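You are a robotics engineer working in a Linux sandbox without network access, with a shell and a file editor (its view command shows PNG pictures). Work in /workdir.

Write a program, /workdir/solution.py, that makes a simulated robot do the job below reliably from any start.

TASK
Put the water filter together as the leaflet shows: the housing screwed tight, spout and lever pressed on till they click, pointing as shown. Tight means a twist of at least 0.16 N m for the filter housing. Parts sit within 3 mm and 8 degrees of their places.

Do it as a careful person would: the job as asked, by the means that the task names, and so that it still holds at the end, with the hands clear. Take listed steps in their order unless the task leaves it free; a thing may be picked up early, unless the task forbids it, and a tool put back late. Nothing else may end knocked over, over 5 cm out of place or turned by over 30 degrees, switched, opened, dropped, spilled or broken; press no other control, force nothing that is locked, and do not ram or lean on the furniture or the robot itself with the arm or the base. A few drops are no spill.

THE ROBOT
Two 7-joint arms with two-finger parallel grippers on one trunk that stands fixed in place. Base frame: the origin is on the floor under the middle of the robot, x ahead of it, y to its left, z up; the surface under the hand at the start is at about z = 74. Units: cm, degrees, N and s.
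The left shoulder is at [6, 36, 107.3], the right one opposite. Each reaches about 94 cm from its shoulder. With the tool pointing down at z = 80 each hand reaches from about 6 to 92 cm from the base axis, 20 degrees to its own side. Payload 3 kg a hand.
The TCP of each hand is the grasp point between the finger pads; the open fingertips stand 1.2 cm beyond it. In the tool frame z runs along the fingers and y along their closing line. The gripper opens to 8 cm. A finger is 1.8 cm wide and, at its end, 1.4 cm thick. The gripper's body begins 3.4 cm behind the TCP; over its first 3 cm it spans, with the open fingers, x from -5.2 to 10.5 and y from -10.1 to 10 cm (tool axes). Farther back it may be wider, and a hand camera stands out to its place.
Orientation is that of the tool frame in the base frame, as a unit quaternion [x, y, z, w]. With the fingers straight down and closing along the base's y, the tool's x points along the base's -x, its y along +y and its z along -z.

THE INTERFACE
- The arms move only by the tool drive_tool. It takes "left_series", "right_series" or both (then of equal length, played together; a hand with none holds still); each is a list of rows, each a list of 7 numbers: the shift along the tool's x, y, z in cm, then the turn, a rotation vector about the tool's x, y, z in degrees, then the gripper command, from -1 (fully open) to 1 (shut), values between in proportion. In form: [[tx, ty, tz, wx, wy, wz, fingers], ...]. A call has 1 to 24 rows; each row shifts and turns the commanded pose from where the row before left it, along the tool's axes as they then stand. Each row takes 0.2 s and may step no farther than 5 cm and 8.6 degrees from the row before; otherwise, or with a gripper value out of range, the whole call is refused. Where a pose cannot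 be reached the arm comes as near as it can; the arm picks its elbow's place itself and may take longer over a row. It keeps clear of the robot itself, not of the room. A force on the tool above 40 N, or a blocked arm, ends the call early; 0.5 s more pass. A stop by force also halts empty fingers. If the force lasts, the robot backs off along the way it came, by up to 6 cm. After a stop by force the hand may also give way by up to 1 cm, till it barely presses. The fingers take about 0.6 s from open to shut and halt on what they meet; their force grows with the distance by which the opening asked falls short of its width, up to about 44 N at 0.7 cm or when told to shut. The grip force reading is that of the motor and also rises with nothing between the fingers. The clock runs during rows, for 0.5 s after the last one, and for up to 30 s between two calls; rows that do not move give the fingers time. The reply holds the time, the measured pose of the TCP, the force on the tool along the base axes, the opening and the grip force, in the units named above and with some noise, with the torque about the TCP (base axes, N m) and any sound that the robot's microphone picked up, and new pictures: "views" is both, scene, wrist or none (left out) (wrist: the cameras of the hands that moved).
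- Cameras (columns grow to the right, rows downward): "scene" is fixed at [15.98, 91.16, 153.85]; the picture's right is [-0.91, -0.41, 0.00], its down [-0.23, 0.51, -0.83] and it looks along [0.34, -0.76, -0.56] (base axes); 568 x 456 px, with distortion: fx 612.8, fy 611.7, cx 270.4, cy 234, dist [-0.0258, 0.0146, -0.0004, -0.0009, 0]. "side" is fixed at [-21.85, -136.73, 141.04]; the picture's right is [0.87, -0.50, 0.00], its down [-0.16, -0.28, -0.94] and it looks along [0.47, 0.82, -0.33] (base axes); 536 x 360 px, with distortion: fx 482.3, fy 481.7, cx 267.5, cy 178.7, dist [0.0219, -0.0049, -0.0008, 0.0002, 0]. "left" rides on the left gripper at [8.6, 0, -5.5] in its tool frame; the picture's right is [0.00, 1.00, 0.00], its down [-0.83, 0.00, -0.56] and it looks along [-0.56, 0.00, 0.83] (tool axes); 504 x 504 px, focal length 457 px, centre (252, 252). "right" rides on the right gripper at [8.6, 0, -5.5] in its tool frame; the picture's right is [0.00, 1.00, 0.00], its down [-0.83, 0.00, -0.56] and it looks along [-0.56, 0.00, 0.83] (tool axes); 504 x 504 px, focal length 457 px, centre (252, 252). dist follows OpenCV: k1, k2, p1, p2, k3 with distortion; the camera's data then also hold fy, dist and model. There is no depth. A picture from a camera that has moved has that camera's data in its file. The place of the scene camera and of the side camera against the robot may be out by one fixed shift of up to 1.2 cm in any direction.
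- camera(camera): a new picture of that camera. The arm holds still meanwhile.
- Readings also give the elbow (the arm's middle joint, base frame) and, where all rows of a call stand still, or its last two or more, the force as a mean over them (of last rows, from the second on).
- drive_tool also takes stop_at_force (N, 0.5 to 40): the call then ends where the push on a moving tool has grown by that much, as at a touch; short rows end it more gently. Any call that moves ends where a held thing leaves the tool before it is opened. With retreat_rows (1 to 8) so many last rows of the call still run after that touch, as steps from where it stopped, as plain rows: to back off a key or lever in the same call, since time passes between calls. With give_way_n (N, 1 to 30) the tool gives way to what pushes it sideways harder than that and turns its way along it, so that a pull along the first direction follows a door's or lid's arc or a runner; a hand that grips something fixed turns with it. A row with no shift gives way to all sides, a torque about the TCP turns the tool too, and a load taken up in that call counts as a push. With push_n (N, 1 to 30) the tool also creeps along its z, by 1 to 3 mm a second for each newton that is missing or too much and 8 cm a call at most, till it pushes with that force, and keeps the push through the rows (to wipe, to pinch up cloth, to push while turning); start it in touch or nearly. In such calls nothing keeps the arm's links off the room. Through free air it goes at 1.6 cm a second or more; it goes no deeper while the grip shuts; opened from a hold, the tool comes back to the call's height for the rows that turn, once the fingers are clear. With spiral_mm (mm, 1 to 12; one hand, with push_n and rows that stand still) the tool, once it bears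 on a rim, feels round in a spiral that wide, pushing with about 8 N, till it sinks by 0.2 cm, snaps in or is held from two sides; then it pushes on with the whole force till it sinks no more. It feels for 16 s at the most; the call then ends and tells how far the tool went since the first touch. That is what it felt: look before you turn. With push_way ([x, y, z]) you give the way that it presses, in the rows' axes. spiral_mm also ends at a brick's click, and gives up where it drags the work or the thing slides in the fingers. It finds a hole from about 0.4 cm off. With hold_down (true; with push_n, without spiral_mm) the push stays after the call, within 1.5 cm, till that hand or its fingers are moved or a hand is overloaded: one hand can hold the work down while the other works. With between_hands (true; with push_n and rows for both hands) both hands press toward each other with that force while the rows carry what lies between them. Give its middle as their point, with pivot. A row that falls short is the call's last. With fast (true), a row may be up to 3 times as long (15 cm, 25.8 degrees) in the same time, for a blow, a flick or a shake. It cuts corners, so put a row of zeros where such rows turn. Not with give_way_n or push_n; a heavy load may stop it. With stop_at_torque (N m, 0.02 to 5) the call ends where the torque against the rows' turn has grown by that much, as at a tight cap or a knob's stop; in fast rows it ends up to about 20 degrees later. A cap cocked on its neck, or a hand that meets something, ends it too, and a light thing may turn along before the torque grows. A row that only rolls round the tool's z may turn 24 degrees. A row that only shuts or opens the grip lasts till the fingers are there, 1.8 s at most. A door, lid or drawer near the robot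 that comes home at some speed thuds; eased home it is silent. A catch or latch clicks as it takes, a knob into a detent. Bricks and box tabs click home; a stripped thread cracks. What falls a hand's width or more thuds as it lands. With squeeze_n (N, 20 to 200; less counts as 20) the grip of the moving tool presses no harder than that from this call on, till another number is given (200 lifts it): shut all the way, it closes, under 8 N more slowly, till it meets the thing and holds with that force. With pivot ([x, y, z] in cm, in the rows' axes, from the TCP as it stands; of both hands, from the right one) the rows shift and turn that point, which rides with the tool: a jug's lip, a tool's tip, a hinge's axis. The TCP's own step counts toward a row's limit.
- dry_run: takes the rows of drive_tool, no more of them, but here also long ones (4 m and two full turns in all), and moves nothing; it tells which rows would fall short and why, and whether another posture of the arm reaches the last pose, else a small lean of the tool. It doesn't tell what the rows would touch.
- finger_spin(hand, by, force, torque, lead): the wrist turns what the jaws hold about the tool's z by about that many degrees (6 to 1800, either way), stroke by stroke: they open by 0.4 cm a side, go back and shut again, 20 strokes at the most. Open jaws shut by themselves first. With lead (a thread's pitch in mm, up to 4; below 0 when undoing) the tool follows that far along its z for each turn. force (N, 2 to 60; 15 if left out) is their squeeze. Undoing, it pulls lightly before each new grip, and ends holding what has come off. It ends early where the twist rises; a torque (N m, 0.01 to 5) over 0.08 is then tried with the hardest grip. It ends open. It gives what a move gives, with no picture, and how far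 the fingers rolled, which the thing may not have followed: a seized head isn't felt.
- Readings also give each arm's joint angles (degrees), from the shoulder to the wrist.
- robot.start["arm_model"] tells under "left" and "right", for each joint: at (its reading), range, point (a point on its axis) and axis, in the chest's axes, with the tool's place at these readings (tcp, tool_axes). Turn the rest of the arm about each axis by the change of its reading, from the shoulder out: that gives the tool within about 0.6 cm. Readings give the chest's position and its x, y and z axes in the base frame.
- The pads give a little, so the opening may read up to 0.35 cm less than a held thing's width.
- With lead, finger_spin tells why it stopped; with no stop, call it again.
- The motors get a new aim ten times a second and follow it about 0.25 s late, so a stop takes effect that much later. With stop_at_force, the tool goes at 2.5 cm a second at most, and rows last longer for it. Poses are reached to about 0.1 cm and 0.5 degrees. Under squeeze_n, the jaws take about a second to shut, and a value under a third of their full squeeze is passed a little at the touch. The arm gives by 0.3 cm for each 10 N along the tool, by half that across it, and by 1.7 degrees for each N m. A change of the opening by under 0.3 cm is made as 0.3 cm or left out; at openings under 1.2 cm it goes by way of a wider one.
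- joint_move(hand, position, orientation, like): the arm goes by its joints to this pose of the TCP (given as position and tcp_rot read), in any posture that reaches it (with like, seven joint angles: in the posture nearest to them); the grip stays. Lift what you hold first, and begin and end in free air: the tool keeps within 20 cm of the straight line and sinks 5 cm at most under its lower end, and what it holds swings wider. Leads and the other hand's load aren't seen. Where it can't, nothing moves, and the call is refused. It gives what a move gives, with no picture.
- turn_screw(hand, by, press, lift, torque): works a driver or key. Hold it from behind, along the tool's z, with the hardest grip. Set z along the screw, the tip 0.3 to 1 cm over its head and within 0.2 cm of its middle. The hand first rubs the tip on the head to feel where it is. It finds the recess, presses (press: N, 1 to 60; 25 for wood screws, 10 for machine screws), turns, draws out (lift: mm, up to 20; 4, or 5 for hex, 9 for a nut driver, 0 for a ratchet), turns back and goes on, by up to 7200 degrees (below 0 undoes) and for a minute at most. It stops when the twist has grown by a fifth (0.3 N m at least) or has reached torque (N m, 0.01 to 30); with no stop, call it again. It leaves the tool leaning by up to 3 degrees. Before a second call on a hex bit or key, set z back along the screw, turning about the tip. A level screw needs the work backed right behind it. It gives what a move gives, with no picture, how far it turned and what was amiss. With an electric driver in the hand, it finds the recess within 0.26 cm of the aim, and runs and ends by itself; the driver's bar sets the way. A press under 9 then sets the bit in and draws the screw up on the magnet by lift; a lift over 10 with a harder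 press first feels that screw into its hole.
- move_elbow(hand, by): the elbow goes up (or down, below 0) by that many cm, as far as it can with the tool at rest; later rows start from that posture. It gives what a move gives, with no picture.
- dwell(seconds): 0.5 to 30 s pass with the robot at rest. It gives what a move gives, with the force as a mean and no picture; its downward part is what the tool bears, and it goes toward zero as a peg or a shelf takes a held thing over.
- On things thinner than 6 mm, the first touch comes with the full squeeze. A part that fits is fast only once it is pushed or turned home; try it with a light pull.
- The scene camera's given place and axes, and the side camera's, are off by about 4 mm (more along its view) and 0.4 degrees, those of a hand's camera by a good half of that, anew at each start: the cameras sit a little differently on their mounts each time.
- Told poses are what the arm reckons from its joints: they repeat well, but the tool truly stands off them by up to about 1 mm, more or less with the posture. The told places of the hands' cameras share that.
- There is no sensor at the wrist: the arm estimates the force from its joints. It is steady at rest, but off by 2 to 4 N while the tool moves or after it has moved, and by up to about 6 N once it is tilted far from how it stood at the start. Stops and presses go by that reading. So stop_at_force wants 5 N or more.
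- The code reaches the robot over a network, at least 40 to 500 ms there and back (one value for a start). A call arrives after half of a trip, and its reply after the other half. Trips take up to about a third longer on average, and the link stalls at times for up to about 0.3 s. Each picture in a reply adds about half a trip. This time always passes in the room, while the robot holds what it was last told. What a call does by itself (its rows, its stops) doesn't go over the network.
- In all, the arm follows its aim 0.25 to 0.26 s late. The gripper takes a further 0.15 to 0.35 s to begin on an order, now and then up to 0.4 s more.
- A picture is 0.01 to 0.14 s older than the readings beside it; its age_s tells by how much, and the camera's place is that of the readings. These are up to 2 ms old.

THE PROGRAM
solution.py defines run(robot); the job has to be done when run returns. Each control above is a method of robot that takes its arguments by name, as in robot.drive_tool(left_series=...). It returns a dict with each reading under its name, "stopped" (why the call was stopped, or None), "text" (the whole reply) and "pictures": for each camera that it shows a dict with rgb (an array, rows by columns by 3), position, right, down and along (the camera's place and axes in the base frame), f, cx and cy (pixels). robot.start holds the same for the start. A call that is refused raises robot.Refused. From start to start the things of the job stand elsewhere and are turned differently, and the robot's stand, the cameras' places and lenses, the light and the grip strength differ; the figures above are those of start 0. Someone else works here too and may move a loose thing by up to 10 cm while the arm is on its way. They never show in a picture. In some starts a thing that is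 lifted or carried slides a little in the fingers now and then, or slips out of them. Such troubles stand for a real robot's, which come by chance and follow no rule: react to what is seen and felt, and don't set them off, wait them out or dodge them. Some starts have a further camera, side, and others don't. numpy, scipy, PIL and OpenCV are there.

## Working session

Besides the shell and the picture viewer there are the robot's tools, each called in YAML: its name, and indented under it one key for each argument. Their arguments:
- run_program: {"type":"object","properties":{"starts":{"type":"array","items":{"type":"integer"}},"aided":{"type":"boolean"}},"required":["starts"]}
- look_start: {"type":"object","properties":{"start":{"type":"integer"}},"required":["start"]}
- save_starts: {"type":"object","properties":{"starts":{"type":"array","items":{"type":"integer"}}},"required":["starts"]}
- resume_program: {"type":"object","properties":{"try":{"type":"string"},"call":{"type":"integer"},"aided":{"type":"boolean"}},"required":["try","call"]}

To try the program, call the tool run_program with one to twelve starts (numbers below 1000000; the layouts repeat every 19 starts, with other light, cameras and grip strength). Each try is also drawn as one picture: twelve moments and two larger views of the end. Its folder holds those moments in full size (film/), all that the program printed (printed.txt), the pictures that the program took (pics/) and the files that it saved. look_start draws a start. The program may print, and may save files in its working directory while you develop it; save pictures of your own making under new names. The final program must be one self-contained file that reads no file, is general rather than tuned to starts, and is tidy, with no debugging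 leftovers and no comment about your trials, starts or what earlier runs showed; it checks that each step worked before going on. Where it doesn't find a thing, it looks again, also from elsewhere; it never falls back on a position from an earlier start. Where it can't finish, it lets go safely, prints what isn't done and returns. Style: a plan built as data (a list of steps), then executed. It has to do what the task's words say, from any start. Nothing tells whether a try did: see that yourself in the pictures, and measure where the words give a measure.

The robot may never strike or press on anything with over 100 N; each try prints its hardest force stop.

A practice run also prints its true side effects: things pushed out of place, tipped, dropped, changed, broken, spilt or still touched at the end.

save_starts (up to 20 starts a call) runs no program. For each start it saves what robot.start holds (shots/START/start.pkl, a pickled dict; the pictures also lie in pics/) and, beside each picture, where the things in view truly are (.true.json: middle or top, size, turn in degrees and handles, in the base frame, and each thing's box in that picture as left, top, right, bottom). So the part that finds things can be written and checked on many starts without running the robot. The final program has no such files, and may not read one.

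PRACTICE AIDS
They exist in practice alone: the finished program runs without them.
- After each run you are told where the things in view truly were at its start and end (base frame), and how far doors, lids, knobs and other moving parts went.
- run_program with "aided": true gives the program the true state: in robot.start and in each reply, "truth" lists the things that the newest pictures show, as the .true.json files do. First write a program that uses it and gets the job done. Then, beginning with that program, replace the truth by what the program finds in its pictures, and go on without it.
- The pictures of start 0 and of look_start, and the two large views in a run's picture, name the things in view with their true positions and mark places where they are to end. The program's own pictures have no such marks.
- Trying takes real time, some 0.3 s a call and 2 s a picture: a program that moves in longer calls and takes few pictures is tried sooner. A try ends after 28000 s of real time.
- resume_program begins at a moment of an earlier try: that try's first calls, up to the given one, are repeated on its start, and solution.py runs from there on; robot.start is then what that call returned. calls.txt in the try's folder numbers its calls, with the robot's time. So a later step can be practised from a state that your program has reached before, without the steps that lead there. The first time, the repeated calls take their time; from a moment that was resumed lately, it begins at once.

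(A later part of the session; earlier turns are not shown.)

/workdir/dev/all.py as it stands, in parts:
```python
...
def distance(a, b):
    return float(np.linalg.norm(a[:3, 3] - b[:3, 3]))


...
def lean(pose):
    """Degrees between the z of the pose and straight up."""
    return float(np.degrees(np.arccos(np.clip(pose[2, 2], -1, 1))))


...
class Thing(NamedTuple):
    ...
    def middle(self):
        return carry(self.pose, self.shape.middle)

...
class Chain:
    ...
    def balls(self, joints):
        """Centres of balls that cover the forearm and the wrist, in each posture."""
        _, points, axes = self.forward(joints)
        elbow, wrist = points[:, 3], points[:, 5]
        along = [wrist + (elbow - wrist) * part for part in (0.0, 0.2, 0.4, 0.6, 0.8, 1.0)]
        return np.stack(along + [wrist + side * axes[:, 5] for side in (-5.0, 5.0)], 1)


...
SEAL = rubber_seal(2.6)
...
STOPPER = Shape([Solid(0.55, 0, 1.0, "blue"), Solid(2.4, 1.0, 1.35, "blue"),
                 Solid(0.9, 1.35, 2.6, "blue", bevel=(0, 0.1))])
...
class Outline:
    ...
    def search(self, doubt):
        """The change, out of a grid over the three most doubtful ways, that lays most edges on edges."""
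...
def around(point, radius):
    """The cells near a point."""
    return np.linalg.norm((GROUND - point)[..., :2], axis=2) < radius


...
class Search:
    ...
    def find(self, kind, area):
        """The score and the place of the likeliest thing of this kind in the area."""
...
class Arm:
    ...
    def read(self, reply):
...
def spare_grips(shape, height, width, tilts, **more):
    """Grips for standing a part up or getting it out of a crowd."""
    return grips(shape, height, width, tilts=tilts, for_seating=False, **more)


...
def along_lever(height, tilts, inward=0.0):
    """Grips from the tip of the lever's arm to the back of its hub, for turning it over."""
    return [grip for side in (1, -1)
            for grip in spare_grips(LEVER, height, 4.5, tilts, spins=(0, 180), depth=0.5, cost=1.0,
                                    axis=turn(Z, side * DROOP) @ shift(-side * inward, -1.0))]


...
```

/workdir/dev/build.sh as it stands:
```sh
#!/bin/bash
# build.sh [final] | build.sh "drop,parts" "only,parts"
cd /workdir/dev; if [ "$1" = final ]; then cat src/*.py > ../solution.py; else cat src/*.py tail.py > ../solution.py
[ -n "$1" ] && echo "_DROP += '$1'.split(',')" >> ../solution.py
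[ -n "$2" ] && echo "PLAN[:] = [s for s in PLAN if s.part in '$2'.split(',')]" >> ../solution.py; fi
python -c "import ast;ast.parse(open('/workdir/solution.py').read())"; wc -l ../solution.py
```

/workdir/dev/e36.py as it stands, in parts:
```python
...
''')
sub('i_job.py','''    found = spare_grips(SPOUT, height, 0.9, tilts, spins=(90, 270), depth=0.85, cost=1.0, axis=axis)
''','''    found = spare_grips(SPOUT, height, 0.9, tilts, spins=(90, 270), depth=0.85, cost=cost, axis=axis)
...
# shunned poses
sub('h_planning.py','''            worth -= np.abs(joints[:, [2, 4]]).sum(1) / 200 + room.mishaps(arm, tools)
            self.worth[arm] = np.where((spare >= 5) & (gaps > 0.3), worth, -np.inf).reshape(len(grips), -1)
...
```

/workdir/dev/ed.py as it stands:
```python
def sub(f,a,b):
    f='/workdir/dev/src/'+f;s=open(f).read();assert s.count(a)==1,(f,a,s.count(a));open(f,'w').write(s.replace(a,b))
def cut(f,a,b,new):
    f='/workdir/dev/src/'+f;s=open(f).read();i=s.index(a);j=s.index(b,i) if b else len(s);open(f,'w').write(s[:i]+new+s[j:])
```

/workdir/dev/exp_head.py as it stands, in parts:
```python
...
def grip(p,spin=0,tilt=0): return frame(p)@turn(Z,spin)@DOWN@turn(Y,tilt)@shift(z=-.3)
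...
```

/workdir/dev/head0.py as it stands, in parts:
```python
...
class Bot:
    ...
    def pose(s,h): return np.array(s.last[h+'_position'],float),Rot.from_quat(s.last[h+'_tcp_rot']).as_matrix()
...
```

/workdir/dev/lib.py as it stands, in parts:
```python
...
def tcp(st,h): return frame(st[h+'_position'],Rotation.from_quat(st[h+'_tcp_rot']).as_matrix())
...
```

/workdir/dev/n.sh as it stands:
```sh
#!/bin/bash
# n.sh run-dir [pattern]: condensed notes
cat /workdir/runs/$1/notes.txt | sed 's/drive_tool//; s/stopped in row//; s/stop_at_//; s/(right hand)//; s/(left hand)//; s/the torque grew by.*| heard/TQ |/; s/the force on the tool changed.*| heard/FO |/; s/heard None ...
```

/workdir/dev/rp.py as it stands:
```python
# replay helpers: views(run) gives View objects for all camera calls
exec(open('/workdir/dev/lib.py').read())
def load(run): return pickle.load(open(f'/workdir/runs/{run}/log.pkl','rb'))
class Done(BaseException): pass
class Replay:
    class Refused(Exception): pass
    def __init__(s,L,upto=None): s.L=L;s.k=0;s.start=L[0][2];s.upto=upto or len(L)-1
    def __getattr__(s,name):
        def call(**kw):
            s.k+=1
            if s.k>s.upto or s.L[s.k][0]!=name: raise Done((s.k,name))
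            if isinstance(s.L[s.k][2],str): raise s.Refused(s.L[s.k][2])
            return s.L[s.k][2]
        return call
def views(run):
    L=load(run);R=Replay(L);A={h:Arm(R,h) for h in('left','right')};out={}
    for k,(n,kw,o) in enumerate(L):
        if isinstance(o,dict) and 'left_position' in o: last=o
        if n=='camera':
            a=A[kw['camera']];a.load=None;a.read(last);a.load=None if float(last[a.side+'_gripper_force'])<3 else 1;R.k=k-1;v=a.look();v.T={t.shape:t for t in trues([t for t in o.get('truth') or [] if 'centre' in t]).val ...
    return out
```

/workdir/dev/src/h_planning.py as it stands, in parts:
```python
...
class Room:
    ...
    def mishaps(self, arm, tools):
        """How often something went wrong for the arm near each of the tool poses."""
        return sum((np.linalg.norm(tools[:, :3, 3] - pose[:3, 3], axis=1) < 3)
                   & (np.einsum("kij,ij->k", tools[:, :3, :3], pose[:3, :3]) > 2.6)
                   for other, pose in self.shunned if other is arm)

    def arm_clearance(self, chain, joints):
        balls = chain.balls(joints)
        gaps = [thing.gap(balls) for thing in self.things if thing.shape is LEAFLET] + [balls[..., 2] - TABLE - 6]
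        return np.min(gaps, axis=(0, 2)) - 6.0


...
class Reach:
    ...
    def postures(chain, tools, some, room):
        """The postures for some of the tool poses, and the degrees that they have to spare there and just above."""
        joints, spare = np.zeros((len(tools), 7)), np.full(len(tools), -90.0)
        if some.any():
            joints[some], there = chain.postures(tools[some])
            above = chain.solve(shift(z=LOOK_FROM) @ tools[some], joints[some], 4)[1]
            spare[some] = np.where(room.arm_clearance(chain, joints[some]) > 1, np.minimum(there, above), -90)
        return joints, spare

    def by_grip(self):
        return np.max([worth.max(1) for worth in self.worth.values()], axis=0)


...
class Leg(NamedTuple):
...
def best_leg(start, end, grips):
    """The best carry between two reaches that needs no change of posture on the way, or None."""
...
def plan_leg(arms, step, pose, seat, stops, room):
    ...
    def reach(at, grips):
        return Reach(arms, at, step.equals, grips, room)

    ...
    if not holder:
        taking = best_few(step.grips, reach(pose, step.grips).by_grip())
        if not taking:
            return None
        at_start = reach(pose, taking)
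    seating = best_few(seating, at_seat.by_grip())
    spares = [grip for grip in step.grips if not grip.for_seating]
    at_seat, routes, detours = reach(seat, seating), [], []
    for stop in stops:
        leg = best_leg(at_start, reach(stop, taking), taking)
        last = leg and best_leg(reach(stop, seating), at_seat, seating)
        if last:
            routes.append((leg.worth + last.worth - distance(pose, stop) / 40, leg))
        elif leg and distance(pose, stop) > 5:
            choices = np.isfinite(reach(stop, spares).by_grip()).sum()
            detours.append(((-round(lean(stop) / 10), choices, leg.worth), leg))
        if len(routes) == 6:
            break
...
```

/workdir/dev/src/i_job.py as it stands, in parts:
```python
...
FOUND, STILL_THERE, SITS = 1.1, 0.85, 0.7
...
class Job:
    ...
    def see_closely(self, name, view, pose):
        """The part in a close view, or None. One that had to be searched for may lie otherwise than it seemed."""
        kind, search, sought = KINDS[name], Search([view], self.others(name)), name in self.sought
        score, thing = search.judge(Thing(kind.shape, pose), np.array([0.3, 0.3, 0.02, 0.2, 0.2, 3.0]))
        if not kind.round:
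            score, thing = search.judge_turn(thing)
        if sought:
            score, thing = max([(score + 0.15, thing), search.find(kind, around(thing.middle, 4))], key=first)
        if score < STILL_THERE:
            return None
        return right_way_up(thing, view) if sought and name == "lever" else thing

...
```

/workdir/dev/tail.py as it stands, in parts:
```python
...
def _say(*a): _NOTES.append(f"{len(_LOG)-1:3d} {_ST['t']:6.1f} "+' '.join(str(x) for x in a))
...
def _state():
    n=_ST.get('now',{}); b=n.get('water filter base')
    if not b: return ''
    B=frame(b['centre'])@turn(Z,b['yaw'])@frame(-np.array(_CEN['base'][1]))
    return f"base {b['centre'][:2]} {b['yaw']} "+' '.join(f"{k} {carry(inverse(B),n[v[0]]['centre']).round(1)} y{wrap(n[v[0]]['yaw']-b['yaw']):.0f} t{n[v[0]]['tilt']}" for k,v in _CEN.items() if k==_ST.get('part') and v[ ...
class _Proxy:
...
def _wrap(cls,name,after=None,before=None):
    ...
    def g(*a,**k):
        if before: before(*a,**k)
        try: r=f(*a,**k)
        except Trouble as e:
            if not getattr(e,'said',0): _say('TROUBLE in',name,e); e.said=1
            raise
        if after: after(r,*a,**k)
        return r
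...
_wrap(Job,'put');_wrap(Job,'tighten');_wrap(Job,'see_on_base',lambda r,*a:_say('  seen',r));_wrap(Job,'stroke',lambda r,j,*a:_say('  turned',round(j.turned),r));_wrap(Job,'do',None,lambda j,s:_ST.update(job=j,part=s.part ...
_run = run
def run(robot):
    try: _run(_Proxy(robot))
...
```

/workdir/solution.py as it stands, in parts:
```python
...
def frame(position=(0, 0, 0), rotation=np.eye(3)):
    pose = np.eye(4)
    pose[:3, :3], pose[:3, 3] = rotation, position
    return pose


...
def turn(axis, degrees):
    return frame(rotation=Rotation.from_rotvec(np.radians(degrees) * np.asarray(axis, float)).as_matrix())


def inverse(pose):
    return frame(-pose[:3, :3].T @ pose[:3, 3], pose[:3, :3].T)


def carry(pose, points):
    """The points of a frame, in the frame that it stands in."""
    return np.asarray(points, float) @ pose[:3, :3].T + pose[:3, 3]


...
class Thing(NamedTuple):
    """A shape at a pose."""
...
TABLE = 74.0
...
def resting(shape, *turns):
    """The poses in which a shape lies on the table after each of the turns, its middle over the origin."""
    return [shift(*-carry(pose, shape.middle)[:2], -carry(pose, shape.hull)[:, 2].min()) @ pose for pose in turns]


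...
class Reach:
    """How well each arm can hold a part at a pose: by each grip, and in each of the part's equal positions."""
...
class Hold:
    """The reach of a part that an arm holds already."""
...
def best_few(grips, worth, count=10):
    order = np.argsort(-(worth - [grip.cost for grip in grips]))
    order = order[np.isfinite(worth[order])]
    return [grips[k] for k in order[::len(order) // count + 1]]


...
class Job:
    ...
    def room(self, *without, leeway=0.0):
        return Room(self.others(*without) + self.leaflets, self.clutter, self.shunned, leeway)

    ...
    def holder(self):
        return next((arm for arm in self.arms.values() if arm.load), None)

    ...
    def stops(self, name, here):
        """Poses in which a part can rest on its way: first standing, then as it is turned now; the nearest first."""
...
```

```bash
cd /workdir/dev && export OMP_NUM_THREADS=1 OPENBLAS_NUM_THREADS=1; (timeout 280 python -u p2.py 0 2 seal,stopper,lever > o1.txt 2>&1 &) ; timeout 280 python -u p2.py 2 4 seal,stopper,lever > o2.txt 2>&1; sleep 2; cat o1.txt o2.txt
```

```text
[('put the seal on', 8), ('put the cartridge on', 10), ('put the sleeve on', 10), ('put the stopper on', 9), ('put the housing on', 13), ('press the spout on till it clicks', 49), ('press the lever on till it clicks', 268)]
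0 seal 90>90 r3.7 t90 (0,0) | 90>20 l2.1 t-47 (43,28) | 0>SEAT l4.9 t-0 (0,0) 46.4
0 stopper 27>SEAT l4.4 t-0 (27,0) 1.1
0 stopper 180>135 r1.3 t-140 (40,11) | 141>141 r2.0 t-140 (10,1) | 141>62 r1.0 t-95 (46,33) | 27>SEAT r4.7 t-0 (27,0) 147.3
0 stopper 141>141 r2.6 t-140 (1,10) | 141>62 r0.6 t-95 (46,33) | 27>SEAT r4.2 t-0 (27,0) 60.2
[('put the seal on', 8), ('put the cartridge on', 10), ('put the sleeve on', 10), ('put the stopper on', 9), ('put the housing on', 13), ('press the spout on till it clicks', 49), ('press the lever on till it clicks', 268)]
2 seal 90>20 r2.4 t60 (30,41) | 0>SEAT l4.9 t-0 (0,0) 8.7
2 stopper 27>SEAT r4.8 t-0 (27,0) 1.0
2 stopper 180>135 r2.1 t-140 (40,5) | 141>62 r1.1 t-95 (46,33) | 27>SEAT r4.9 t-0 (27,0) 84.4
2 stopper 141>62 r1.0 t-95 (46,33) | 27>SEAT r4.8 t-0 (27,0) 45.7
2 lever 180>105 l-0.6 t150 (30,45) | 90>20 l1.6 t-47 (43,28) | 0>SEAT r3.7 t15 (15,15) 78.7
2 lever 90>20 l1.3 t60 (30,41) | 0>SEAT r4.2 t20 (20,20) 43.6
```

```bash
cd /workdir/dev && python - <<'E'
exec(open('ed.py').read())
cut('h_planning.py','''    for stop in stops:
        leg = best_leg(at_start''',None,'''    for _, alike in itertools.groupby(stops, key=lambda stop: round(lean(stop))):
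        for stop in alike:
            leg = best_leg(at_start, reach(stop, taking), taking)
            last = leg and best_leg(reach(stop, seating), at_seat, seating)
            if last:
                routes.append((leg.worth + last.worth - distance(pose, stop) / 40, leg))
            elif leg and distance(pose, stop) > 5:
                detours.append((np.isfinite(reach(stop, spares).by_grip()).sum() + leg.worth / 10, leg))
            if len(routes) == 6:
                break
        if routes or detours:
            return max(routes or detours, key=first)[1]
    return None
''')
E
grep -n "def plan_leg" -A48 src/h_planning.py
```

```text
244:def plan_leg(arms, step, pose, seat, stops, room):
245-    """The next carry of a part: to its seat if one grip serves both ends, else to a stop for a new grip, else None.
246-
247-    If the seat is more than one stop away, the stop is that which leaves the part most upright and open to most grips.
248-    """
249-    def reach(at, grips):
250-        return Reach(arms, at, step.equals, grips, room)
251-
252-    seating = [grip for grip in step.grips if grip.for_seating]
253-    seating = [grip for grip, worth in zip(seating, reach(seat, seating).by_grip()) if np.isfinite(worth)]
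254-    if not seating:
255-        return None
256-    at_seat = reach(seat, seating)
257-    holder = next((arm for arm in arms if arm.load), None)
258-    if holder:
259-        taking, at_start = [holder.grip._replace(tool=inverse(holder.load.pose))], Hold(holder)
260-        direct = holder.grip.for_seating and best_leg(at_start, reach(seat, taking), taking)
261-    else:
262-        direct = best_leg(reach(pose, seating), at_seat, seating)
263-    if direct:
264-        return direct._replace(to_seat=True)
265-    if not holder:
266-        taking = best_few(step.grips, reach(pose, step.grips).by_grip())
267-        if not taking:
268-            return None
269-        at_start = reach(pose, taking)
270-    seating = best_few(seating, at_seat.by_grip())
271-    spares = [grip for grip in step.grips if not grip.for_seating]
272-    at_seat, routes, detours = reach(seat, seating), [], []
273-    for _, alike in itertools.groupby(stops, key=lambda stop: round(lean(stop))):
274-        for stop in alike:
275-            leg = best_leg(at_start, reach(stop, taking), taking)
276-            last = leg and best_leg(reach(stop, seating), at_seat, seating)
277-            if last:
278-                routes.append((leg.worth + last.worth - distance(pose, stop) / 40, leg))
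279-            elif leg and distance(pose, stop) > 5:
280-                detours.append((np.isfinite(reach(stop, spares).by_grip()).sum() + leg.worth / 10, leg))
281-            if len(routes) == 6:
282-                break
283-        if routes or detours:
284-            return max(routes or detours, key=first)[1]
285-    return None
```

```bash
cd /workdir/dev && python - <<'E'
s=open('tail.py').read()
s=s.replace("_run = run\n","""_TIP={}
_nl=Job.next_leg
def _next(j,step):
    if not _TIP.get(step.part): return _nl(j,step)
    here=j.holder.held if j.holder else j.things[step.part];A=list(j.arms.values());room=j.room(step.part)
    spots=np.unique(np.round([carry(s,here.shape.middle)[:2] for s in j.stops(step._replace(topples=()),Thing(here.shape,frame(here.middle)))[:48]]),axis=0)[:8]
    if j.holder: G=[j.holder.grip._replace(tool=inverse(j.holder.load.pose))];st=Hold(j.holder)
    else:
        G=[g for g in step.grips if not g.for_seating];G=best_few(G,Reach(A,here.pose,step.equals,G,room).by_grip());st=Reach(A,here.pose,step.equals,G,room)
    L=[best_leg(st,Reach(A,frame([*p,TABLE])@turn(Z,y)@resting(here.shape,_TIP[step.part][0])[0],step.equals,G,room),G) for p in spots for y in range(0,360,60)]
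    L=[l for l in L if l];_say('TIPPING',len(L))
    if not L: _TIP[step.part]=[];return _nl(j,step)
    return max(L,key=first)
Job.next_leg=_next
_wrap(Job,'set_down',lambda r,j,s,leg:(_say('  SET at lean',round(lean(leg.end)),_state()),_TIP.get(s.part) and _TIP[s.part].pop(0)))
_run = run
""")
open('tail.py','w').write(s)
s=open('build.sh').read()
s=s.replace("""[ -n "$2" ]""","""[ -n "$3" ] && echo "_TIP.update($3)" >> ../solution.py
[ -n "$2" ]""")
open('build.sh','w').write(s)
E
cat build.sh; ./build.sh "" seal,lever "seal=[turn(Y,72)],lever=[turn(X,17)@turn(Y,72),turn(Y,160)]"; tail -3 ../solution.py
```

```text
#!/bin/bash
# build.sh [final] | build.sh "drop,parts" "only,parts"
cd /workdir/dev; if [ "$1" = final ]; then cat src/*.py > ../solution.py; else cat src/*.py tail.py > ../solution.py
[ -n "$1" ] && echo "_DROP += '$1'.split(',')" >> ../solution.py
[ -n "$3" ] && echo "_TIP.update($3)" >> ../solution.py
[ -n "$2" ] && echo "PLAN[:] = [s for s in PLAN if s.part in '$2'.split(',')]" >> ../solution.py; fi
python -c "import ast;ast.parse(open('/workdir/solution.py').read())"; wc -l ../solution.py
1989 ../solution.py
    finally: pickle.dump(_LOG, open('log.pkl', 'wb')); open('notes.txt','w').write('\n'.join(_NOTES)+'\n')
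_TIP.update(seal=[turn(Y,72)],lever=[turn(X,17)@turn(Y,72),turn(Y,160)])
PLAN[:] = [s for s in PLAN if s.part in 'seal,lever'.split(',')]
```

```bash
cd /workdir/dev && python - <<'E'
s=open('tail.py').read()
s=s.replace("G=[g for g in step.grips if not g.for_seating];","G=[g for g in step.grips if not g.for_seating]+_EXTRA.get(step.part,[]);")
s=s.replace("_TIP={}\n","_TIP={}\n_EXTRA=dict(seal=spare_grips(SEAL,.9,2.6,(-45,-40,30),depth=.5),lever=along_lever(1.25,(-45,-40,30))+along_lever(.7,(135,130,-120),.2),stopper=spare_grips(STOPPER,1.17,4.8,(-72,-68,58,-175,175),depth=.5))\n")
open('tail.py','w').write(s)
E
./build.sh "" seal,cartridge,stopper,lever "seal=[turn(Y,72)],lever=[turn(X,17)@turn(Y,72),turn(Y,160)],stopper=[turn(Y,27),turn(Y,103),turn(Y,180)]"
```

```text
1990 ../solution.py
```

run_program:
  starts: [104,105]
  aided: true

```text
start 104: the program ran to its end; ended at 251 s after 123 calls; force stops 0; side effects: none; picture: runs/038_start104/film.png
truly, at the start (base frame, cm): water filter base middle [53.9, 7.4, 76.9], turned 10.0 degrees; rubber seal middle [44.1, 21.6, 74.6], turned 122.0 degrees; carbon cartridge middle [33.8, 6.9, 77.6], turned -56.0 degrees; pleated sleeve middle [37.2, 31.5, 78.2], turned 124.0 degrees; cartridge stopper middle [51.6, -21.0, 75.3], turned 65.0 degrees; filter housing middle [46.7, -9.9, 77.6], turned 84.0 degrees; filter spout middle [33.3, -14.6, 81.1], turned -104.0 degrees; filter lever middle [30.3, 16.6, 74.9], turned 174.0 degrees; upper tier middle [52.5, -35.0, 75.6], turned -180.0 degrees; leaflet middle [77.6, 11.5, 87.3], turned -92.0 degrees; sesame brittle packet middle [43.5, 46.8, 75.3], turned -2.0 degrees; inner lid middle [52.5, -44.5, 74.9], turned -180.0 degrees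; divider middle [36.5, -37.9, 77.0], turned -180.0 degrees; divider middle [36.5, -42.1, 77.0], turned -180.0 degrees; spout stand middle [34.5, -10.1, 75.3], turned -104.0 degrees; divider rack middle [36.5, -40.0, 75.1], turned -90.0 degrees
truly, at the end (base frame, cm): water filter base middle [53.9, 7.4, 76.9], turned 10.0 degrees; rubber seal middle [50.8, 5.9, 77.2], turned -150.0 degrees; carbon cartridge middle [50.8, 5.9, 81.4], turned -62.0 degrees; pleated sleeve middle [37.2, 31.5, 78.2], turned 124.0 degrees; cartridge stopper middle [35.9, -31.0, 75.3], turned 51.0 degrees; filter housing middle [46.7, -9.9, 77.6], turned 84.0 degrees; filter spout middle [33.3, -14.6, 81.1], turned -104.0 degrees; filter lever middle [30.3, 16.6, 74.9], turned 174.0 degrees; divider middle [36.5, -42.1, 77.0], turned -180.0 degrees; sesame brittle packet middle [43.5, 46.8, 75.3], turned -2.0 degrees; divider middle [36.5, -37.9, 77.0], turned -180.0 degrees; omelette cup middle [37.5, -64.5, 76.1], turned -99.0 degrees; teal mailer right inner wall middle [38.5, 56.8, 74.1], turned to 0.0 degrees (shut 90.0, open 0.0); rice tier middle [49.5, -60.0, 76.1], turned -90.0 degrees; divider rack middle [36.5, -40.0, 75.1], turned -90.0 degrees; teal mailer right outer wall middle [38.5, 62.7, 74.1], turned to -0.0 degrees (shut 90.0, open 0.0)
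truly, parts that move: teal mailer right inner wall turns from 90 (shut) to 0 (open) degrees: 0 at the start, 0 to 0 on the way, 0 at the end; teal mailer right outer wall turns from 90 (shut) to 0 (open) degrees: -0 at the start, -0 to -0 on the way, -0 at the end; teal mailer right front ear turns from 90 (shut) to 0 (open) degrees: -0 at the start, -0 to -0 on the way, -0 at the end; teal mailer right back ear turns from 90 (shut) to 0 (open) degrees: 0 at the start, 0 to 0 on the way, 0 at the end; teal mailer right lid wing turns from 90 (shut) to 0 (open) degrees: 0 at the start, 0 to 0 on the way, 0 at the end; teal mailer front wall turns from 90 (shut) to 0 (open) degrees: 0 at the start, 0 to 0 on the way, 0 at the end
Not done: put the stopper on: the left arm fell short: it found no way there; nothing moved
Not done: press the lever on till it clicks

start 105: the program ran to its end; ended at 463 s after 204 calls; force stops 0; side effects: none; picture: runs/038_start105/film.png
truly, at the start (base frame, cm): water filter base middle [60.8, 3.9, 76.9], turned 140.0 degrees; rubber seal middle [58.6, 20.8, 74.6], turned 152.0 degrees; carbon cartridge middle [69.8, 27.0, 77.6], turned 47.0 degrees; pleated sleeve middle [45.0, 11.8, 78.2], turned 9.0 degrees; cartridge stopper middle [68.9, -16.7, 75.3], turned -48.0 degrees; filter housing middle [59.7, -25.9, 77.6], turned -1.0 degrees; filter spout middle [38.6, -13.1, 81.1], turned -88.0 degrees; filter lever middle [44.6, 4.5, 74.9], turned 120.0 degrees; sesame brittle packet middle [53.5, 41.8, 75.3], turned -2.0 degrees; spout stand middle [38.4, -8.4, 75.3], turned -88.0 degrees; divider middle [46.5, -42.9, 77.0], turned -180.0 degrees; upper tier middle [62.5, -40.0, 75.6], turned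 -180.0 degrees; divider middle [46.5, -47.1, 77.0], turned -180.0 degrees; teal mailer right inner wall middle [48.5, 51.9, 74.1], turned to 0.0 degrees (shut 90.0, open 0.0); divider rack middle [46.5, -45.0, 75.1], turned -90.0 degrees; teal mailer right wall top middle [48.5, 54.8, 74.1], turned to 0.0 degrees (shut 90.0, open 0.0)
truly, at the end (base frame, cm): water filter base middle [60.5, 3.9, 76.9], turned 139.0 degrees; rubber seal middle [63.6, 2.5, 77.2], turned 127.0 degrees; carbon cartridge middle [63.6, 2.5, 81.4], turned 50.0 degrees; pleated sleeve middle [45.0, 11.8, 78.2], turned 9.0 degrees; cartridge stopper middle [63.5, 2.5, 85.5], turned -74.0 degrees; filter housing middle [59.7, -25.9, 77.6], turned -1.0 degrees; filter spout middle [38.6, -13.1, 81.1], turned -88.0 degrees; filter lever middle [60.1, 10.3, 78.0], turned 139.0 degrees; divider middle [46.5, -47.1, 77.0], turned -180.0 degrees; divider middle [46.5, -42.9, 77.0], turned -180.0 degrees; teal mailer right front ear middle [40.6, 58.4, 74.1], turned to -0.0 degrees (shut 90.0, open 0.0); divider rack middle [46.5, -45.0, 75.1], turned -90.0 degrees; teal mailer right inner wall middle [48.5, 51.9, 74.1], turned to 0.0 degrees (shut 90.0, open 0.0); teal mailer right wall top middle [48.5, 54.8, 74.1], turned to 0.0 degrees (shut 90.0, open 0.0); teal mailer right outer wall middle [48.5, 57.8, 74.1], turned to -0.0 degrees (shut 90.0, open 0.0); omelette cup middle [47.5, -69.5, 76.1], turned -99.0 degrees
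truly, parts that move: teal mailer right inner wall turns from 90 (shut) to 0 (open) degrees: 0 at the start, 0 to 0 on the way, 0 at the end; teal mailer right wall top turns from 90 (shut) to 0 (open) degrees: 0 at the start, 0 to 0 on the way, 0 at the end; teal mailer right outer wall turns from 90 (shut) to 0 (open) degrees: -0 at the start, -0 to -0 on the way, -0 at the end; teal mailer right back ear turns from 90 (shut) to 0 (open) degrees: 0 at the start, 0 to 0 on the way, 0 at the end; teal mailer right front ear turns from 90 (shut) to 0 (open) degrees: -0 at the start, -0 to -0 on the way, -0 at the end; teal mailer front wall turns from 90 (shut) to 0 (open) degrees: 0 at the start, 0 to 0 on the way, 0 at the end; teal mailer right lid wing turns from 90 (shut) to 0 (open) degrees: 0 at the start, 0 to 0 on the way, 0 at the end
```

```bash
cd /workdir/dev && P="TROUBLE|SLID|MOVED|REFUSED|FORCED|Error|spiral|RULE|TIPPING|SET at|TAKE|note (seal|stopper|lever)|SEAT"; ./n.sh 038_start104 "$P" 175 | awk '$1>=17'; echo;  ./n.sh 038_start105 "$P" 175 | awk '$1>=17'
```

```text
 20   41.0   note seal [43.99 21.5  74.59] h-165.1 l0.0 ERR [-0.11 -0.1  -0.01] Y 122.0 tilt 0 sup 0.75 score 1.62
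 25   47.1 TIPPING 6
 26   58.6 TROUBLE in set_down the left arm fell short: out of reach
 27   59.8 TIPPING 2
 28   63.8 TROUBLE in set_down the left arm fell short: out of reach
 29   65.1 TIPPING 2
 30   69.2 TROUBLE in set_down the left arm fell short: out of reach
 31   70.4 TIPPING 1
 32   75.6 TROUBLE in set_down the left arm fell short: out of reach
 32   75.6 TIPPING 0
 37   95.9   note seal [ 42.94 -27.    74.6 ] h-75.0 l0.0 ERR [-0.06 -0.1  -2.1 ] Y -150.0 tilt 0 sup 0.26 score 0.20
 39   98.7   SET at lean 0 base [53.9, 7.4] 10.0 seal [-16.6 -30.9   0.6] y-160 t0
 45  107.0   note stopper [ 51.5  -21.07  75.29] h0.1 l0.0 ERR [-0.1  -0.07 -0.01] Y 65.0 tilt 0 sup 0.75 score 1.62
 45  107.0   note seal [ 43.05 -26.87  74.6 ] h-75.0 l0.0 ERR [-0.05 -0.07  0.  ] Y -150.0 tilt 0 sup 0.78 score 1.53
 45  107.0 TAKE seal right tilt 0 worth 4.8
 49  117.9   note seal [ 43.05 -26.84  74.6 ] h120.0 l0.0 ERR [-0.05 -0.04 -0.  ] Y -150.0 tilt 0 sup 0.31 score 1.10
 54  124.3 SEAT
 62  138.0    *  {'push_n': 8, 'spiral_mm': 3} |  3 : it sank and bears again, or is held fro |  z 79.94 F [-0.4, -1.4, 2.0] T [0.39, -0.41, 0.06] w 2.52 j7 -62.6 base [53.9, 
 62  138.0   note seal [50.82  5.95 77.2 ] h10.1 l0.0 ERR [-0.08  0.05 -3.8 ] Y -155.0 tilt 0 sup 0.17 score 0.56
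 65  140.5 RULE_OUT_ELSEWHERE
 71  149.5   note stopper [ 51.35 -21.03  75.29] h0.2 l0.0 ERR [-0.25 -0.03 -0.01] Y 65.0 tilt 0 sup 0.78 score 1.69
 71  149.5   note lever [30.14 16.51 74.9 ] h173.9 l0.0 ERR [-0.16 -0.09 -0.  ] Y 174.0 tilt 0 sup 0.78 score 1.55
 71  149.5   note seal [50.59  5.84 77.2 ] h9.5 l0.0 ERR [-0.21 -0.06 -2.2 ] Y -151.0 tilt 7 sup 0.53 score 0.91
 71  149.5 TAKE cartridge right tilt 0 worth 6.0
 81  167.9 SEAT
 88  178.6   MOVED rubber seal [ 0.   0.  -2.2] to [50.8, 5.9, 77.2] tilt 0 dyaw 1.0 hand 5
 91  181.3 TIPPING 48
 91  181.3 TAKE stopper left tilt 15 worth 4.5
 97  205.3   note stopper [ 51.45 -21.08  75.28] h-14.9 l0.0 ERR [-0.15 -0.08 -0.02] Y 65.0 tilt 0 sup 0.58 score 1.49
102  211.3 TIPPING 35
106  227.9   note stopper [ 35.12 -31.    75.41] h-32.9 l27.0 ERR [-0.08  0.   -2.09] Y 53.0 tilt 28 sup 0.15 score 0.40
107  229.1   MOVED cartridge stopper [ 0.6  0.  -0.2] to [35.9, -31.0, 75.3] tilt 0 dyaw -2.0 hand 2
108  230.9   SET at lean 27 base [53.9, 7.4] 10.0 stopper [-24.4 -33.8   1.3] y41 t0
114  239.9   note stopper [ 35.81 -31.    75.41] h-32.1 l27.0 ERR [-0.09  0.    0.11] Y 51.0 tilt 0 sup 0.57 score 1.50
114  239.9 TIPPING 0
114  239.9 TAKE stopper left tilt 0 worth 4.8
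116  245.8 REFUSED joint_move it found no way there; nothing moved
116  245.8 TROUBLE in take the left arm fell short: it found no way there; nothing moved
116  245.8 TAKE stopper left tilt 0 worth 4.5
117  245.8 REFUSED joint_move it found no way there; nothing moved
117  245.8 TROUBLE in take the left arm fell short: it found no way there; nothing moved
117  245.8 TAKE stopper left tilt 0 worth 4.5
118  245.8 REFUSED joint_move it found no way there; nothing moved
118  245.8 TROUBLE in take the left arm fell short: it found no way there; nothing moved
118  245.8 TAKE stopper left tilt 0 worth 4.1
119  245.8 REFUSED joint_move it found no way there; nothing moved
119  245.8 TROUBLE in take the left arm fell short: it found no way there; nothing moved
119  245.8 TAKE stopper left tilt 0 worth 3.8
120  245.8 REFUSED joint_move it found no way there; nothing moved
120  245.8 TROUBLE in take the left arm fell short: it found no way there; nothing moved
120  245.8 TAKE stopper left tilt 0 worth 3.8
121  245.8 REFUSED joint_move it found no way there; nothing moved
121  245.8 TROUBLE in take the left arm fell short: it found no way there; nothing moved
121  245.8 TAKE stopper left tilt 0 worth 3.5
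122  245.8 REFUSED joint_move it found no way there; nothing moved
122  245.8 TROUBLE in take the left arm fell short: it found no way there; nothing moved
122  245.8 TAKE stopper left tilt 0 worth 3.5
123  245.8 REFUSED joint_move it found no way there; nothing moved
123  245.8 TROUBLE in take the left arm fell short: it found no way there; nothing moved
123  245.8 TROUBLE in do the left arm fell short: it found no way there; nothing moved

 20   52.6   note seal [58.51 20.78 74.59] h44.9 l0.1 ERR [-0.09 -0.02 -0.01] Y 152.0 tilt 0 sup 0.66 score 1.49
 25   60.8 TIPPING 25
 29   80.7   note seal [ 42.99 -35.02  75.39] h60.0 l72.0 ERR [-0.01 -0.02 -1.91] Y 155.0 tilt 72 sup 0.52 score 1.26
 30   82.2   MOVED rubber seal [ 0.2  0.4 -0.1] to [43.2, -34.6, 75.3] tilt 90 dyaw -5.0 hand 1
 31   84.2   SET at lean 72 base [60.8, 3.9] 140.0 seal [-11.3  41.7   1.3] y10 t90
 36   90.8   note stopper [ 68.84 -16.65  75.3 ] h0.6 l0.0 ERR [-0.06  0.05 -0.  ] Y -48.0 tilt 0 sup 0.77 score 1.67
 36   90.8   note seal [ 43.23 -34.41  75.39] h61.9 l72.0 ERR [0.03 0.19 0.09] Y 150.0 tilt 90 sup 0.63 score 1.28
 36   90.8 TAKE seal left tilt 30 worth 2.7
 41  107.1   note seal [ 43.15 -34.72  75.3 ] h61.4 l90.0 ERR [-0.05 -0.12 -0.  ] Y 150.0 tilt 90 sup 0.35 score 0.98
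 41  107.1 TAKE seal left tilt 47 worth 3.0
 46  120.0   note seal [ 43.13 -34.7   75.3 ] h60.8 l90.0 ERR [-0.07 -0.1  -0.  ] Y 150.0 tilt 90 sup 0.44 score 1.22
 55  146.1   note seal [ 42.94 -27.    74.97] h15.9 l20.0 ERR [-0.16 -0.1  -1.93] Y 118.0 tilt 20 sup 0.21 score 0.18
 56  147.7   MOVED rubber seal [-0.2  0.1 -0.4] to [42.7, -26.9, 74.6] tilt 0 dyaw 1.0 hand 1
 57  149.6   SET at lean 20 base [60.8, 3.9] 140.0 seal [-5.9 36.1  0.6] y-21 t0
 63  160.4   note stopper [ 68.9  -16.64  75.3 ] h0.8 l0.0 ERR [-0.    0.06 -0.  ] Y -48.0 tilt 0 sup 0.77 score 1.67
 63  160.4   note seal [ 42.52 -26.93  74.97] h16.0 l20.0 ERR [-0.18 -0.03  0.37] Y 119.0 tilt 0 sup 0.68 score 1.42
 63  160.4 TAKE seal right tilt 0 worth 4.7
 67  167.2   note seal [ 42.66 -26.92  74.6 ] h0.0 l0.0 ERR [-0.04 -0.02 -0.  ] Y 119.0 tilt 0 sup 0.25 score 0.64
 67  167.2 TAKE seal left tilt 0 worth 4.8
 73  179.9   note seal [ 42.68 -27.04  74.6 ] h-29.9 l0.0 ERR [-0.02 -0.14 -0.  ] Y 119.0 tilt 0 sup 0.25 score 0.96
 78  189.1 SEAT
 86  212.1    *  {'push_n': 8, 'spiral_mm': 3} |  3 : it sank and bears again, or is held from |  z 79.06 F [-1.4, -2.2, 2.4] T [0.11, -0.07, -0.09] w 2.54 j7 8.0 base [60.5, 
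 86  212.1   note seal [63.94  2.41 77.2 ] h139.9 l0.0 ERR [ 0.14 -0.09 -3.8 ] Y 125.0 tilt 0 sup 0.17 score 0.58
 89  215.5   note seal [63.67  2.4  77.15] h139.3 l0.1 ERR [ 0.07 -0.1  -0.05] Y 127.0 tilt 0 sup 0.52 score 1.05
 89  215.5 TAKE cartridge left tilt 0 worth 6.0
 99  232.1 SEAT
109  250.4 TIPPING 48
109  250.4 TAKE stopper right tilt 15 worth 4.6
115  273.3   note stopper [ 68.94 -16.65  75.29] h-164.3 l0.0 ERR [ 0.04  0.05 -0.01] Y -48.0 tilt 0 sup 0.58 score 1.49
120  281.4 TIPPING 48
124  298.5   note stopper [ 42.88 -31.    75.41] h163.3 l27.0 ERR [ 0.18  0.   -1.99] Y -79.0 tilt 27 sup 0.13 score 0.44
126  302.0   SET at lean 27 base [60.5, 4.0] 139.0 stopper [-9.6 38.9  1.4] y142 t26
131  310.9   note stopper [ 42.83 -30.98  75.41] h163.6 l27.0 ERR [0.03 0.02 0.01] Y -79.0 tilt 26 sup 0.72 score 1.64
131  310.9 TIPPING 0
131  310.9 TAKE stopper right tilt 0 worth 4.7
135  322.5   note stopper [ 42.87 -31.02  75.4 ] h164.0 l27.0 ERR [ 0.07 -0.02  0.  ] Y -79.0 tilt 26 sup 0.33 score 1.16
140  331.1 SEAT
147  346.7   note stopper [63.55  2.47 85.4 ] h139.2 l0.0 ERR [-0.05 -0.03 -1.8 ] Y -74.0 tilt 1 sup 0.25 score 0.98
150  350.0   note stopper [63.5   2.48 85.34] h139.8 l0.3 ERR [-0.   -0.02 -0.16] Y -74.0 tilt 0 sup 0.64 score 1.55
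150  350.0 TIPPING 0
150  350.0 TAKE lever right tilt 15 worth 5.8
155  362.6   note lever [44.58  4.54 74.9 ] h120.0 l0.0 ERR [-0.02  0.04 -0.  ] Y 120.0 tilt 0 sup 0.55 score 1.22
164  381.4   note lever [51.73 -2.64 74.9 ] h120.0 l0.0 ERR [-0.07 -0.04 -2.2 ] Y 119.0 tilt 1 sup 0.19 score 0.66
166  384.9   SET at lean 0 base [60.5, 4.0] 139.0 lever [ 2.3 11.5  0.9] y-19 t0
171  395.7   note lever [51.86 -2.52 74.9 ] h120.3 l0.0 ERR [ 0.06 -0.02 -0.  ] Y 120.0 tilt 0 sup 0.80 score 1.55
171  395.7 TAKE lever right tilt 0 worth 5.3
175  405.3   note lever [51.78 -2.52 74.89] h120.1 l0.0 ERR [-0.02 -0.02 -0.01] Y 120.0 tilt 0 sup 0.22 score 0.91
180  415.3 SEAT
189  434.7    *  {'push_n': 8, 'spiral_mm': 3} |  3 : it sank and bears again, or is held fro |  z 78.89 F [0.0, -0.6, 3.6] T [0.0, 0.06, -0.03] w 2.41 j7 -31.5 base [60.5, 3.
189  434.7   note lever [60.06 10.27 78.35] h139.1 l0.0 ERR [-0.14  0.07 -1.45] Y 138.0 tilt 0 sup 0.24 score 0.72
192  438.1   note lever [60.12 10.36 78.  ] h138.7 l0.2 ERR [ 0.02  0.06 -0.1 ] Y 138.0 tilt 0 sup 0.56 score 1.33
197  450.6   note lever [60.09 10.35 78.05] h139.6 l0.0 ERR [-0.01  0.05 -0.05] Y 138.0 tilt 0 sup 0.56 score 1.33
200  454.2   note lever [60.14 10.4  77.85] h138.8 l0.1 ERR [ 0.04  0.1  -0.15] Y 139.0 tilt 0 sup 0.58 score 1.32
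```

```bash
cd /workdir/dev && cat > q1.py <<'E'
exec(open('/workdir/dev/rp.py').read())
L=load(sys.argv[1])
for k in range(int(sys.argv[2]),int(sys.argv[3])):
    n,kw,o=L[k]
    if isinstance(o,str): print(k,n,np.round(kw['position'],1),'dir',Rotation.from_quat(kw['orientation']).as_matrix()[:,2].round(2),np.round(kw['like']),o);continue
    if n=='camera': print(k,n);continue
    h='left' if 'left_series' in kw or kw.get('hand')=='left' else 'right';p=tcp(o,h)
    t=[l for l in o['text'].split('\n') if not l.startswith(('left_','right_','time','chest','truth'))]
    print(k,n,h,len(kw.get(h+'_series',[])),p[:3,3].round(1),'dir',p[:3,2].round(2),np.round(o[h+'_joint angles']),'elbow',np.round(o[h+'_elbow']),' '.join(t)[:230])
E
python q1.py 038_start104 24 38; python q1.py 038_start104 108 119
```

```text
24 drive_tool left 3 [44.1 21.6 77.8] dir [-0.48 -0.13 -0.87] [   6.   24.   10.  135.   14.   48. -162.] elbow [ 26.  33. 133.] left joints allow a turn about the tool's z of: [100.0, -310.0]
25 camera
26 drive_tool left 22 [ 35.1 -20.9  89.8] dir [ 0.33  0.51 -0.79] [ 38.  54.  49.  80. -60.  99. -27.] elbow [ 25.  13. 122.] left hand out of reach, approached as far as the arm can: row 18 (row 18: the arm would meet the other arm; short by 3.8 cm and 5.0 degrees) left joints allow a turn about the tool's z of: [180.0, -10.0]
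27 drive_tool left 3 [ 35.2 -21.   93.8] dir [ 0.33  0.51 -0.79] [ 38.  51.  50.  80. -58. 101. -29.] elbow [ 24.  14. 123.] left joints allow a turn about the tool's z of: [180.0, -40.0]
28 drive_tool left 12 [ 35.1 -21.9  92.8] dir [ 0.39  0.48 -0.79] [ 28.  73.  80.  79. -88. 118. -28.] elbow [ 29.  15. 115.] left hand out of reach, approached as far as the arm can: row 3 (row 3: the arm would meet the other arm; short by 2.2 cm and 4.0 degrees) left joints allow a turn about the tool's z of: [180.0, -140.0]
29 drive_tool left 3 [ 35.1 -21.9  96.8] dir [ 0.39  0.48 -0.79] [ 28.  70.  82.  78. -87. 121. -30.] elbow [ 29.  15. 117.] left joints allow a turn about the tool's z of: [170.0, -150.0]
30 drive_tool left 8 [ 35.  -22.2  96.1] dir [ 0.37  0.51 -0.78] [ 30.  71.  81.  75. -87. 122. -29.] elbow [ 28.  14. 116.] left hand out of reach, approached as far as the arm can: row 2 (row 2: the arm would meet the other arm; short by 1.0 cm and 3.0 degrees) left joints allow a turn about the tool's z of: [180.0, -140.0]
31 drive_tool left 3 [ 35.  -22.3 100.1] dir [ 0.37  0.51 -0.78] [ 30.  68.  83.  73. -86. 125. -31.] elbow [ 27.  14. 118.] left joints allow a turn about the tool's z of: [170.0, -150.0]
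32 drive_tool left 10 [ 34.8 -23.3  98.8] dir [ 0.43  0.47 -0.77] [ 31.  68.  81.  75. -88. 121. -35.] elbow [ 28.  14. 118.] left hand out of reach, approached as far as the arm can: row 3 (row 3: the arm would meet the other arm; short by 3.2 cm and 7.0 degrees) left joints allow a turn about the tool's z of: [170.0, -150.0]
33 drive_tool left 24 [ 43.  -26.9  82.9] dir [ 0.13 -0.48 -0.87] [  1.  83.  72.  96. -99.  44.  28.] elbow [ 38.  28. 109.] left joints allow a turn about the tool's z of: [230.0, -90.0]
34 drive_tool left 2 [ 42.9 -26.9  77.7] dir [ 0.13 -0.48 -0.87] [   4.   84.   65.   93. -100.   38.   29.] elbow [ 37.  26. 107.] left joints allow a turn about the tool's z of: [230.0, -90.0]
35 camera
36 drive_tool left 1 [ 43.  -26.8  76.7] dir [ 0.14 -0.47 -0.87] [   5.   84.   64.   92. -101.   37.   29.] elbow [ 37.  26. 107.] left joints allow a turn about the tool's z of: [230.0, -90.0]
37 drive_tool left 12 [ 43.  -26.8  75.6] dir [ 0.14 -0.47 -0.87] [  7.  82.  61.  91. -99.  34.  30.] elbow [ 37.  25. 107.] left joints allow a turn about the tool's z of: [240.0, -90.0] stopped in row 12 (left hand): the force on the tool changed by as much as was asked; the commanded pose now lies on the row's line, as far along as the tool got
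108 drive_tool left 5 [ 34.3 -30.9  84. ] dir [ 0.25  0.13 -0.96] [ 67.  49.   5.  78. -24.  57.  56.] elbow [ 17.   9. 122.] left joints allow a turn about the tool's z of: [280.0, -10.0]
109 drive_tool left 4 [ 34.4 -30.8  99.1] dir [ 0.25  0.13 -0.96] [ 48.  43.  34.  73. -40.  77.  59.] elbow [ 20.  13. 126.] left joints allow a turn about the tool's z of: [270.0, -60.0]
110 joint_move left 0 [ 38.  52. 108.] dir [ 0. -0. -1.] [-35. -35.   8. 150.   5.  64. -31.] elbow [ -3.  29. 138.] 
111 joint_move right 0 [ 36.4 -38.1 110.2] dir [-0.31 -0.   -0.95] [-11. -34.   7. 144.   2.  88.  -6.] elbow [ -4. -33. 138.] 
112 camera
113 joint_move right 0 [ 36.4 -24.  110.2] dir [-0.31 -0.   -0.95] [ 10. -30.   7. 141.   8.  86.  14.] elbow [ -3. -36. 139.] 
114 camera
115 joint_move right 0 [ 38. -52. 108.] dir [ 0.    0.01 -1.  ] [-35. -35.   8. 150.   5.  64. -31.] elbow [ -3. -29. 138.] 
116 joint_move [ 35.2 -31.   98.8] dir [ 0.45  0.01 -0.89] [ 71.  33.   0.  87. -32.  56.  74.] it found no way there; nothing moved
117 joint_move [ 35.2 -31.   99.4] dir [ 0.45  0.01 -0.89] [ 71.  33.   0.  87. -32.  56. -46.] it found no way there; nothing moved
118 joint_move [ 35.2 -31.   99.4] dir [ 0.45  0.01 -0.89] [  71.   33.    0.   87.  -32.   56. -136.] it found no way there; nothing moved
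```

```bash
cd /workdir/dev && python - <<'E'
exec(open('ed.py').read())
sub('h_planning.py','''        """How often something went wrong for the arm near each of the tool poses."""
        return sum((np.linalg.norm(tools[:, :3, 3] - pose[:3, 3], axis=1) < 3)
                   & (np.einsum("kij,ij->k", tools[:, :3, :3], pose[:3, :3]) > 2.6)
''','''        """How often something went wrong for the arm near each of the tool poses; less so if it was turned otherwise."""
        return sum((np.linalg.norm(tools[:, :3, 3] - pose[:3, 3], axis=1) < 3)
                   * np.where(np.einsum("kij,ij->k", tools[:, :3, :3], pose[:3, :3]) > 2.6, 1.0, 0.3)
''')
sub('h_planning.py','''        """The postures for some of the tool poses, and the degrees that they have to spare there and just above."""''','''        """The postures for some of the tool poses, and the degrees that they have to spare there and just above.

        Reaching far across, toward where the other arm is parked, counts as having little to spare.
        """''')
sub('h_planning.py','''            spare[some] = np.where(room.arm_clearance(chain, joints[some]) > 1, np.minimum(there, above), -90)
''','''            ends = np.c_[tools[some, 1, 3], chain.balls(joints[some])[:, 0, 1]]
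            across = 2 * (27 + (np.sign(chain.shoulder[1]) * ends).min(1))
            spare[some] = np.where(room.arm_clearance(chain, joints[some]) > 1, np.min([there, above, across], 0), -90)
''')
sub('i_job.py','''            score, thing = max([(score + 0.15, thing), search.find(kind, around(thing.middle, 4))], key=first)
        if score < STILL_THERE:''','''            score, thing = max([(score, thing), search.find(kind, around(thing.middle, 4))], key=first)
        if score < STILL_THERE - 0.15 * sought:''')
s=open('tail.py').read()
s=s.replace("frame([*p,TABLE])@turn(Z,y)","frame([*p,TABLE+.6])@turn(Z,y)").replace("axis=0)[:8]\n","axis=0);spots=spots[np.argsort(np.linalg.norm(spots-here.middle[:2],axis=1))][:8]\n")
open('tail.py','w').write(s)
E
awk 'length>120' src/*.py; export OMP_NUM_THREADS=1 OPENBLAS_NUM_THREADS=1; (timeout 500 python -u p1.py 0 10 > o1.txt 2>&1 &) ; timeout 500 python -u p1.py 10 19 > o2.txt 2>&1; sleep 20; cat o1.txt o2.txt | sed -E 's/ [0-9]+r z[0-9]+\/[0-9]+ s[0-9.]+,[0-9]+ [0-9.]+s//g' | cut -c1-260
```

```text
        """How often something went wrong for the arm near each of the tool poses; less so if it was turned otherwise."""
import 2.1415343284606934 
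[('put the seal on', 8), ('put the cartridge on', 10), ('put the sleeve on', 10), ('put the stopper on', 9), ('put the housing on', 13), ('press the spout on till it clicks', 49), ('press the lever on till it clicks', 268)]
[[71, 83, 54], [71, 83, 55], [76, 78, 41, 53], [76, 78, 41, 53]] [(229, 99, np.float64(20.1)), (116, 212, np.float64(2.8))]
0 seal r3.7 t-0 | cart r6.0 t-0 | slee l4.9 t-0 | stop r4.9 t-0 | hous> r3.1 t-78 | hous r6.0 t-0 | spou r4.3 t-0 | leve r4.7 t20 20.6
1 seal l4.2 t-0 | cart r6.0 t-0 | slee l5.1 t-0 | stop r4.9 t-0 | hous> r4.0 t-45 | hous l6.0 t-0 | spou l4.4 t-0 | leve r3.5 t20 13.1
2 seal l4.9 t-0 | cart l5.9 t-0 | slee l5.0 t-0 | stop r4.9 t-0 | hous> r3.9 t-55 | hous l6.0 t-0 | spou l4.4 t-0 | leve l4.1 t20 11.0
3 seal l4.5 t-0 | cart l6.0 t-0 | slee l5.1 t-0 | stop l5.0 t-0 | hous> r2.3 t65 | hous r6.0 t-0 | spou l3.8 t-0 | leve l4.6 t20 11.9
4 seal r4.8 t-0 | cart l5.9 t-0 | slee l5.1 t-0 | stop r4.9 t-0 | hous> r4.0 t-45 | hous r6.1 t-0 | spou r4.3 t-0 | leve l4.0 t15 16.7
5 seal l4.9 t-0 | cart l6.0 t-0 | slee> l5.3 t-45 | slee l5.0 t-0 | stop r5.0 t-0 | hous> l4.2 t-45 | hous r6.1 t-0 | spou l4.8 t-0 | leve r3.9 t20 24.6
6 seal r4.8 t-0 | cart l6.0 t-0 | slee l5.0 t-0 | stop l5.0 t-0 | hous> r4.2 t-65 | hous r6.0 t-0 | spou r3.5 t-0 | leve r4.0 t20 12.3
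7 seal r4.8 t-0 | cart l4.8 t-0 | slee l5.1 t-0 | stop l5.0 t-0 | hous> r4.1 t-45 | hous r6.0 t-0 | spou r5.0 t-0 | leve r2.5 t30 17.4
8 seal l4.9 t-0 | cart l6.0 t-0 | slee l5.1 t-0 | stop l4.9 t-0 | hous> r2.5 t-90 | hous l5.7 t-0 | spou l4.7 t-0 | leve> r4.9 t-0 | leve r3.7 t20 19.8
9 seal l4.9 t-0 | cart r6.0 t-0 | slee l4.2 t-0 | stop r4.6 t-0 | hous> r3.4 t-78 | hous r6.0 t-0 | spou l4.7 t-0 | leve r3.6 t20 13.8
import 2.0303144454956055 
[('put the seal on', 8), ('put the cartridge on', 10), ('put the sleeve on', 10), ('put the stopper on', 9), ('put the housing on', 13), ('press the spout on till it clicks', 49), ('press the lever on till it clicks', 268)]
10 seal l4.9 t-0 | cart l6.0 t-0 | slee r5.1 t-0 | stop r5.0 t-0 | hous> r3.7 t-65 | hous r6.0 t-0 | spou l4.1 t-0 | leve r4.5 t15 14.2
11 seal r4.8 t-0 | cart l6.0 t-0 | slee l4.4 t-0 | stop r5.0 t-0 | hous> l4.2 t-55 | hous l6.0 t-0 | spou r5.1 t-0 | leve l3.1 t20 17.0
12 seal l4.9 t-0 | cart l6.1 t-0 | slee l5.1 t-0 | stop r4.4 t-0 | hous> r3.8 t-45 | hous r6.1 t-0 | spou r2.7 t-0 | leve r3.3 t30 26.6
13 seal l4.5 t-0 | cart l6.0 t-0 | slee l5.1 t-0 | stop l5.0 t-0 | hous> r3.9 t-45 | hous r6.1 t-0 | spou r2.2 t-0 | leve l3.9 t20 15.2
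14 seal r4.9 t-0 | cart r5.9 t-0 | slee r5.1 t-0 | stop r5.0 t-0 | hous> r4.0 t-45 | hous r6.0 t-0 | spou> r3.6 t62 | spou l4.6 t-0 | leve> r5.8 t-0 | leve l3.4 t20 27.7
15 seal l4.8 t-0 | cart l6.0 t-0 | slee l5.1 t-0 | stop r4.9 t-0 | hous> r4.1 t-45 | hous r6.0 t-0 | spou l4.8 t-0 | leve l3.7 t-25 12.2
16 seal l4.8 t-0 | cart l6.0 t-0 | slee l5.1 t-0 | stop l5.0 t-0 | hous> r3.0 t-78 | hous r6.0 t-0 | spou r3.7 t-0 | leve l4.5 t20 13.1
17 seal r4.3 t-0 | cart r6.0 t-0 | slee r5.1 t-0 | stop r5.0 t-0 | hous> r4.1 t-45 | hous r6.0 t-0 | spou r4.9 t-0 | leve l2.9 t20 13.9
18 seal l4.8 t-0 | cart l6.0 t-0 | slee l5.0 t-0 | stop l4.8 t-0 | hous> l4.1 t-45 | hous r6.0 t-0 | spou r4.7 t-0 | leve r3.8 t20 16.4
```

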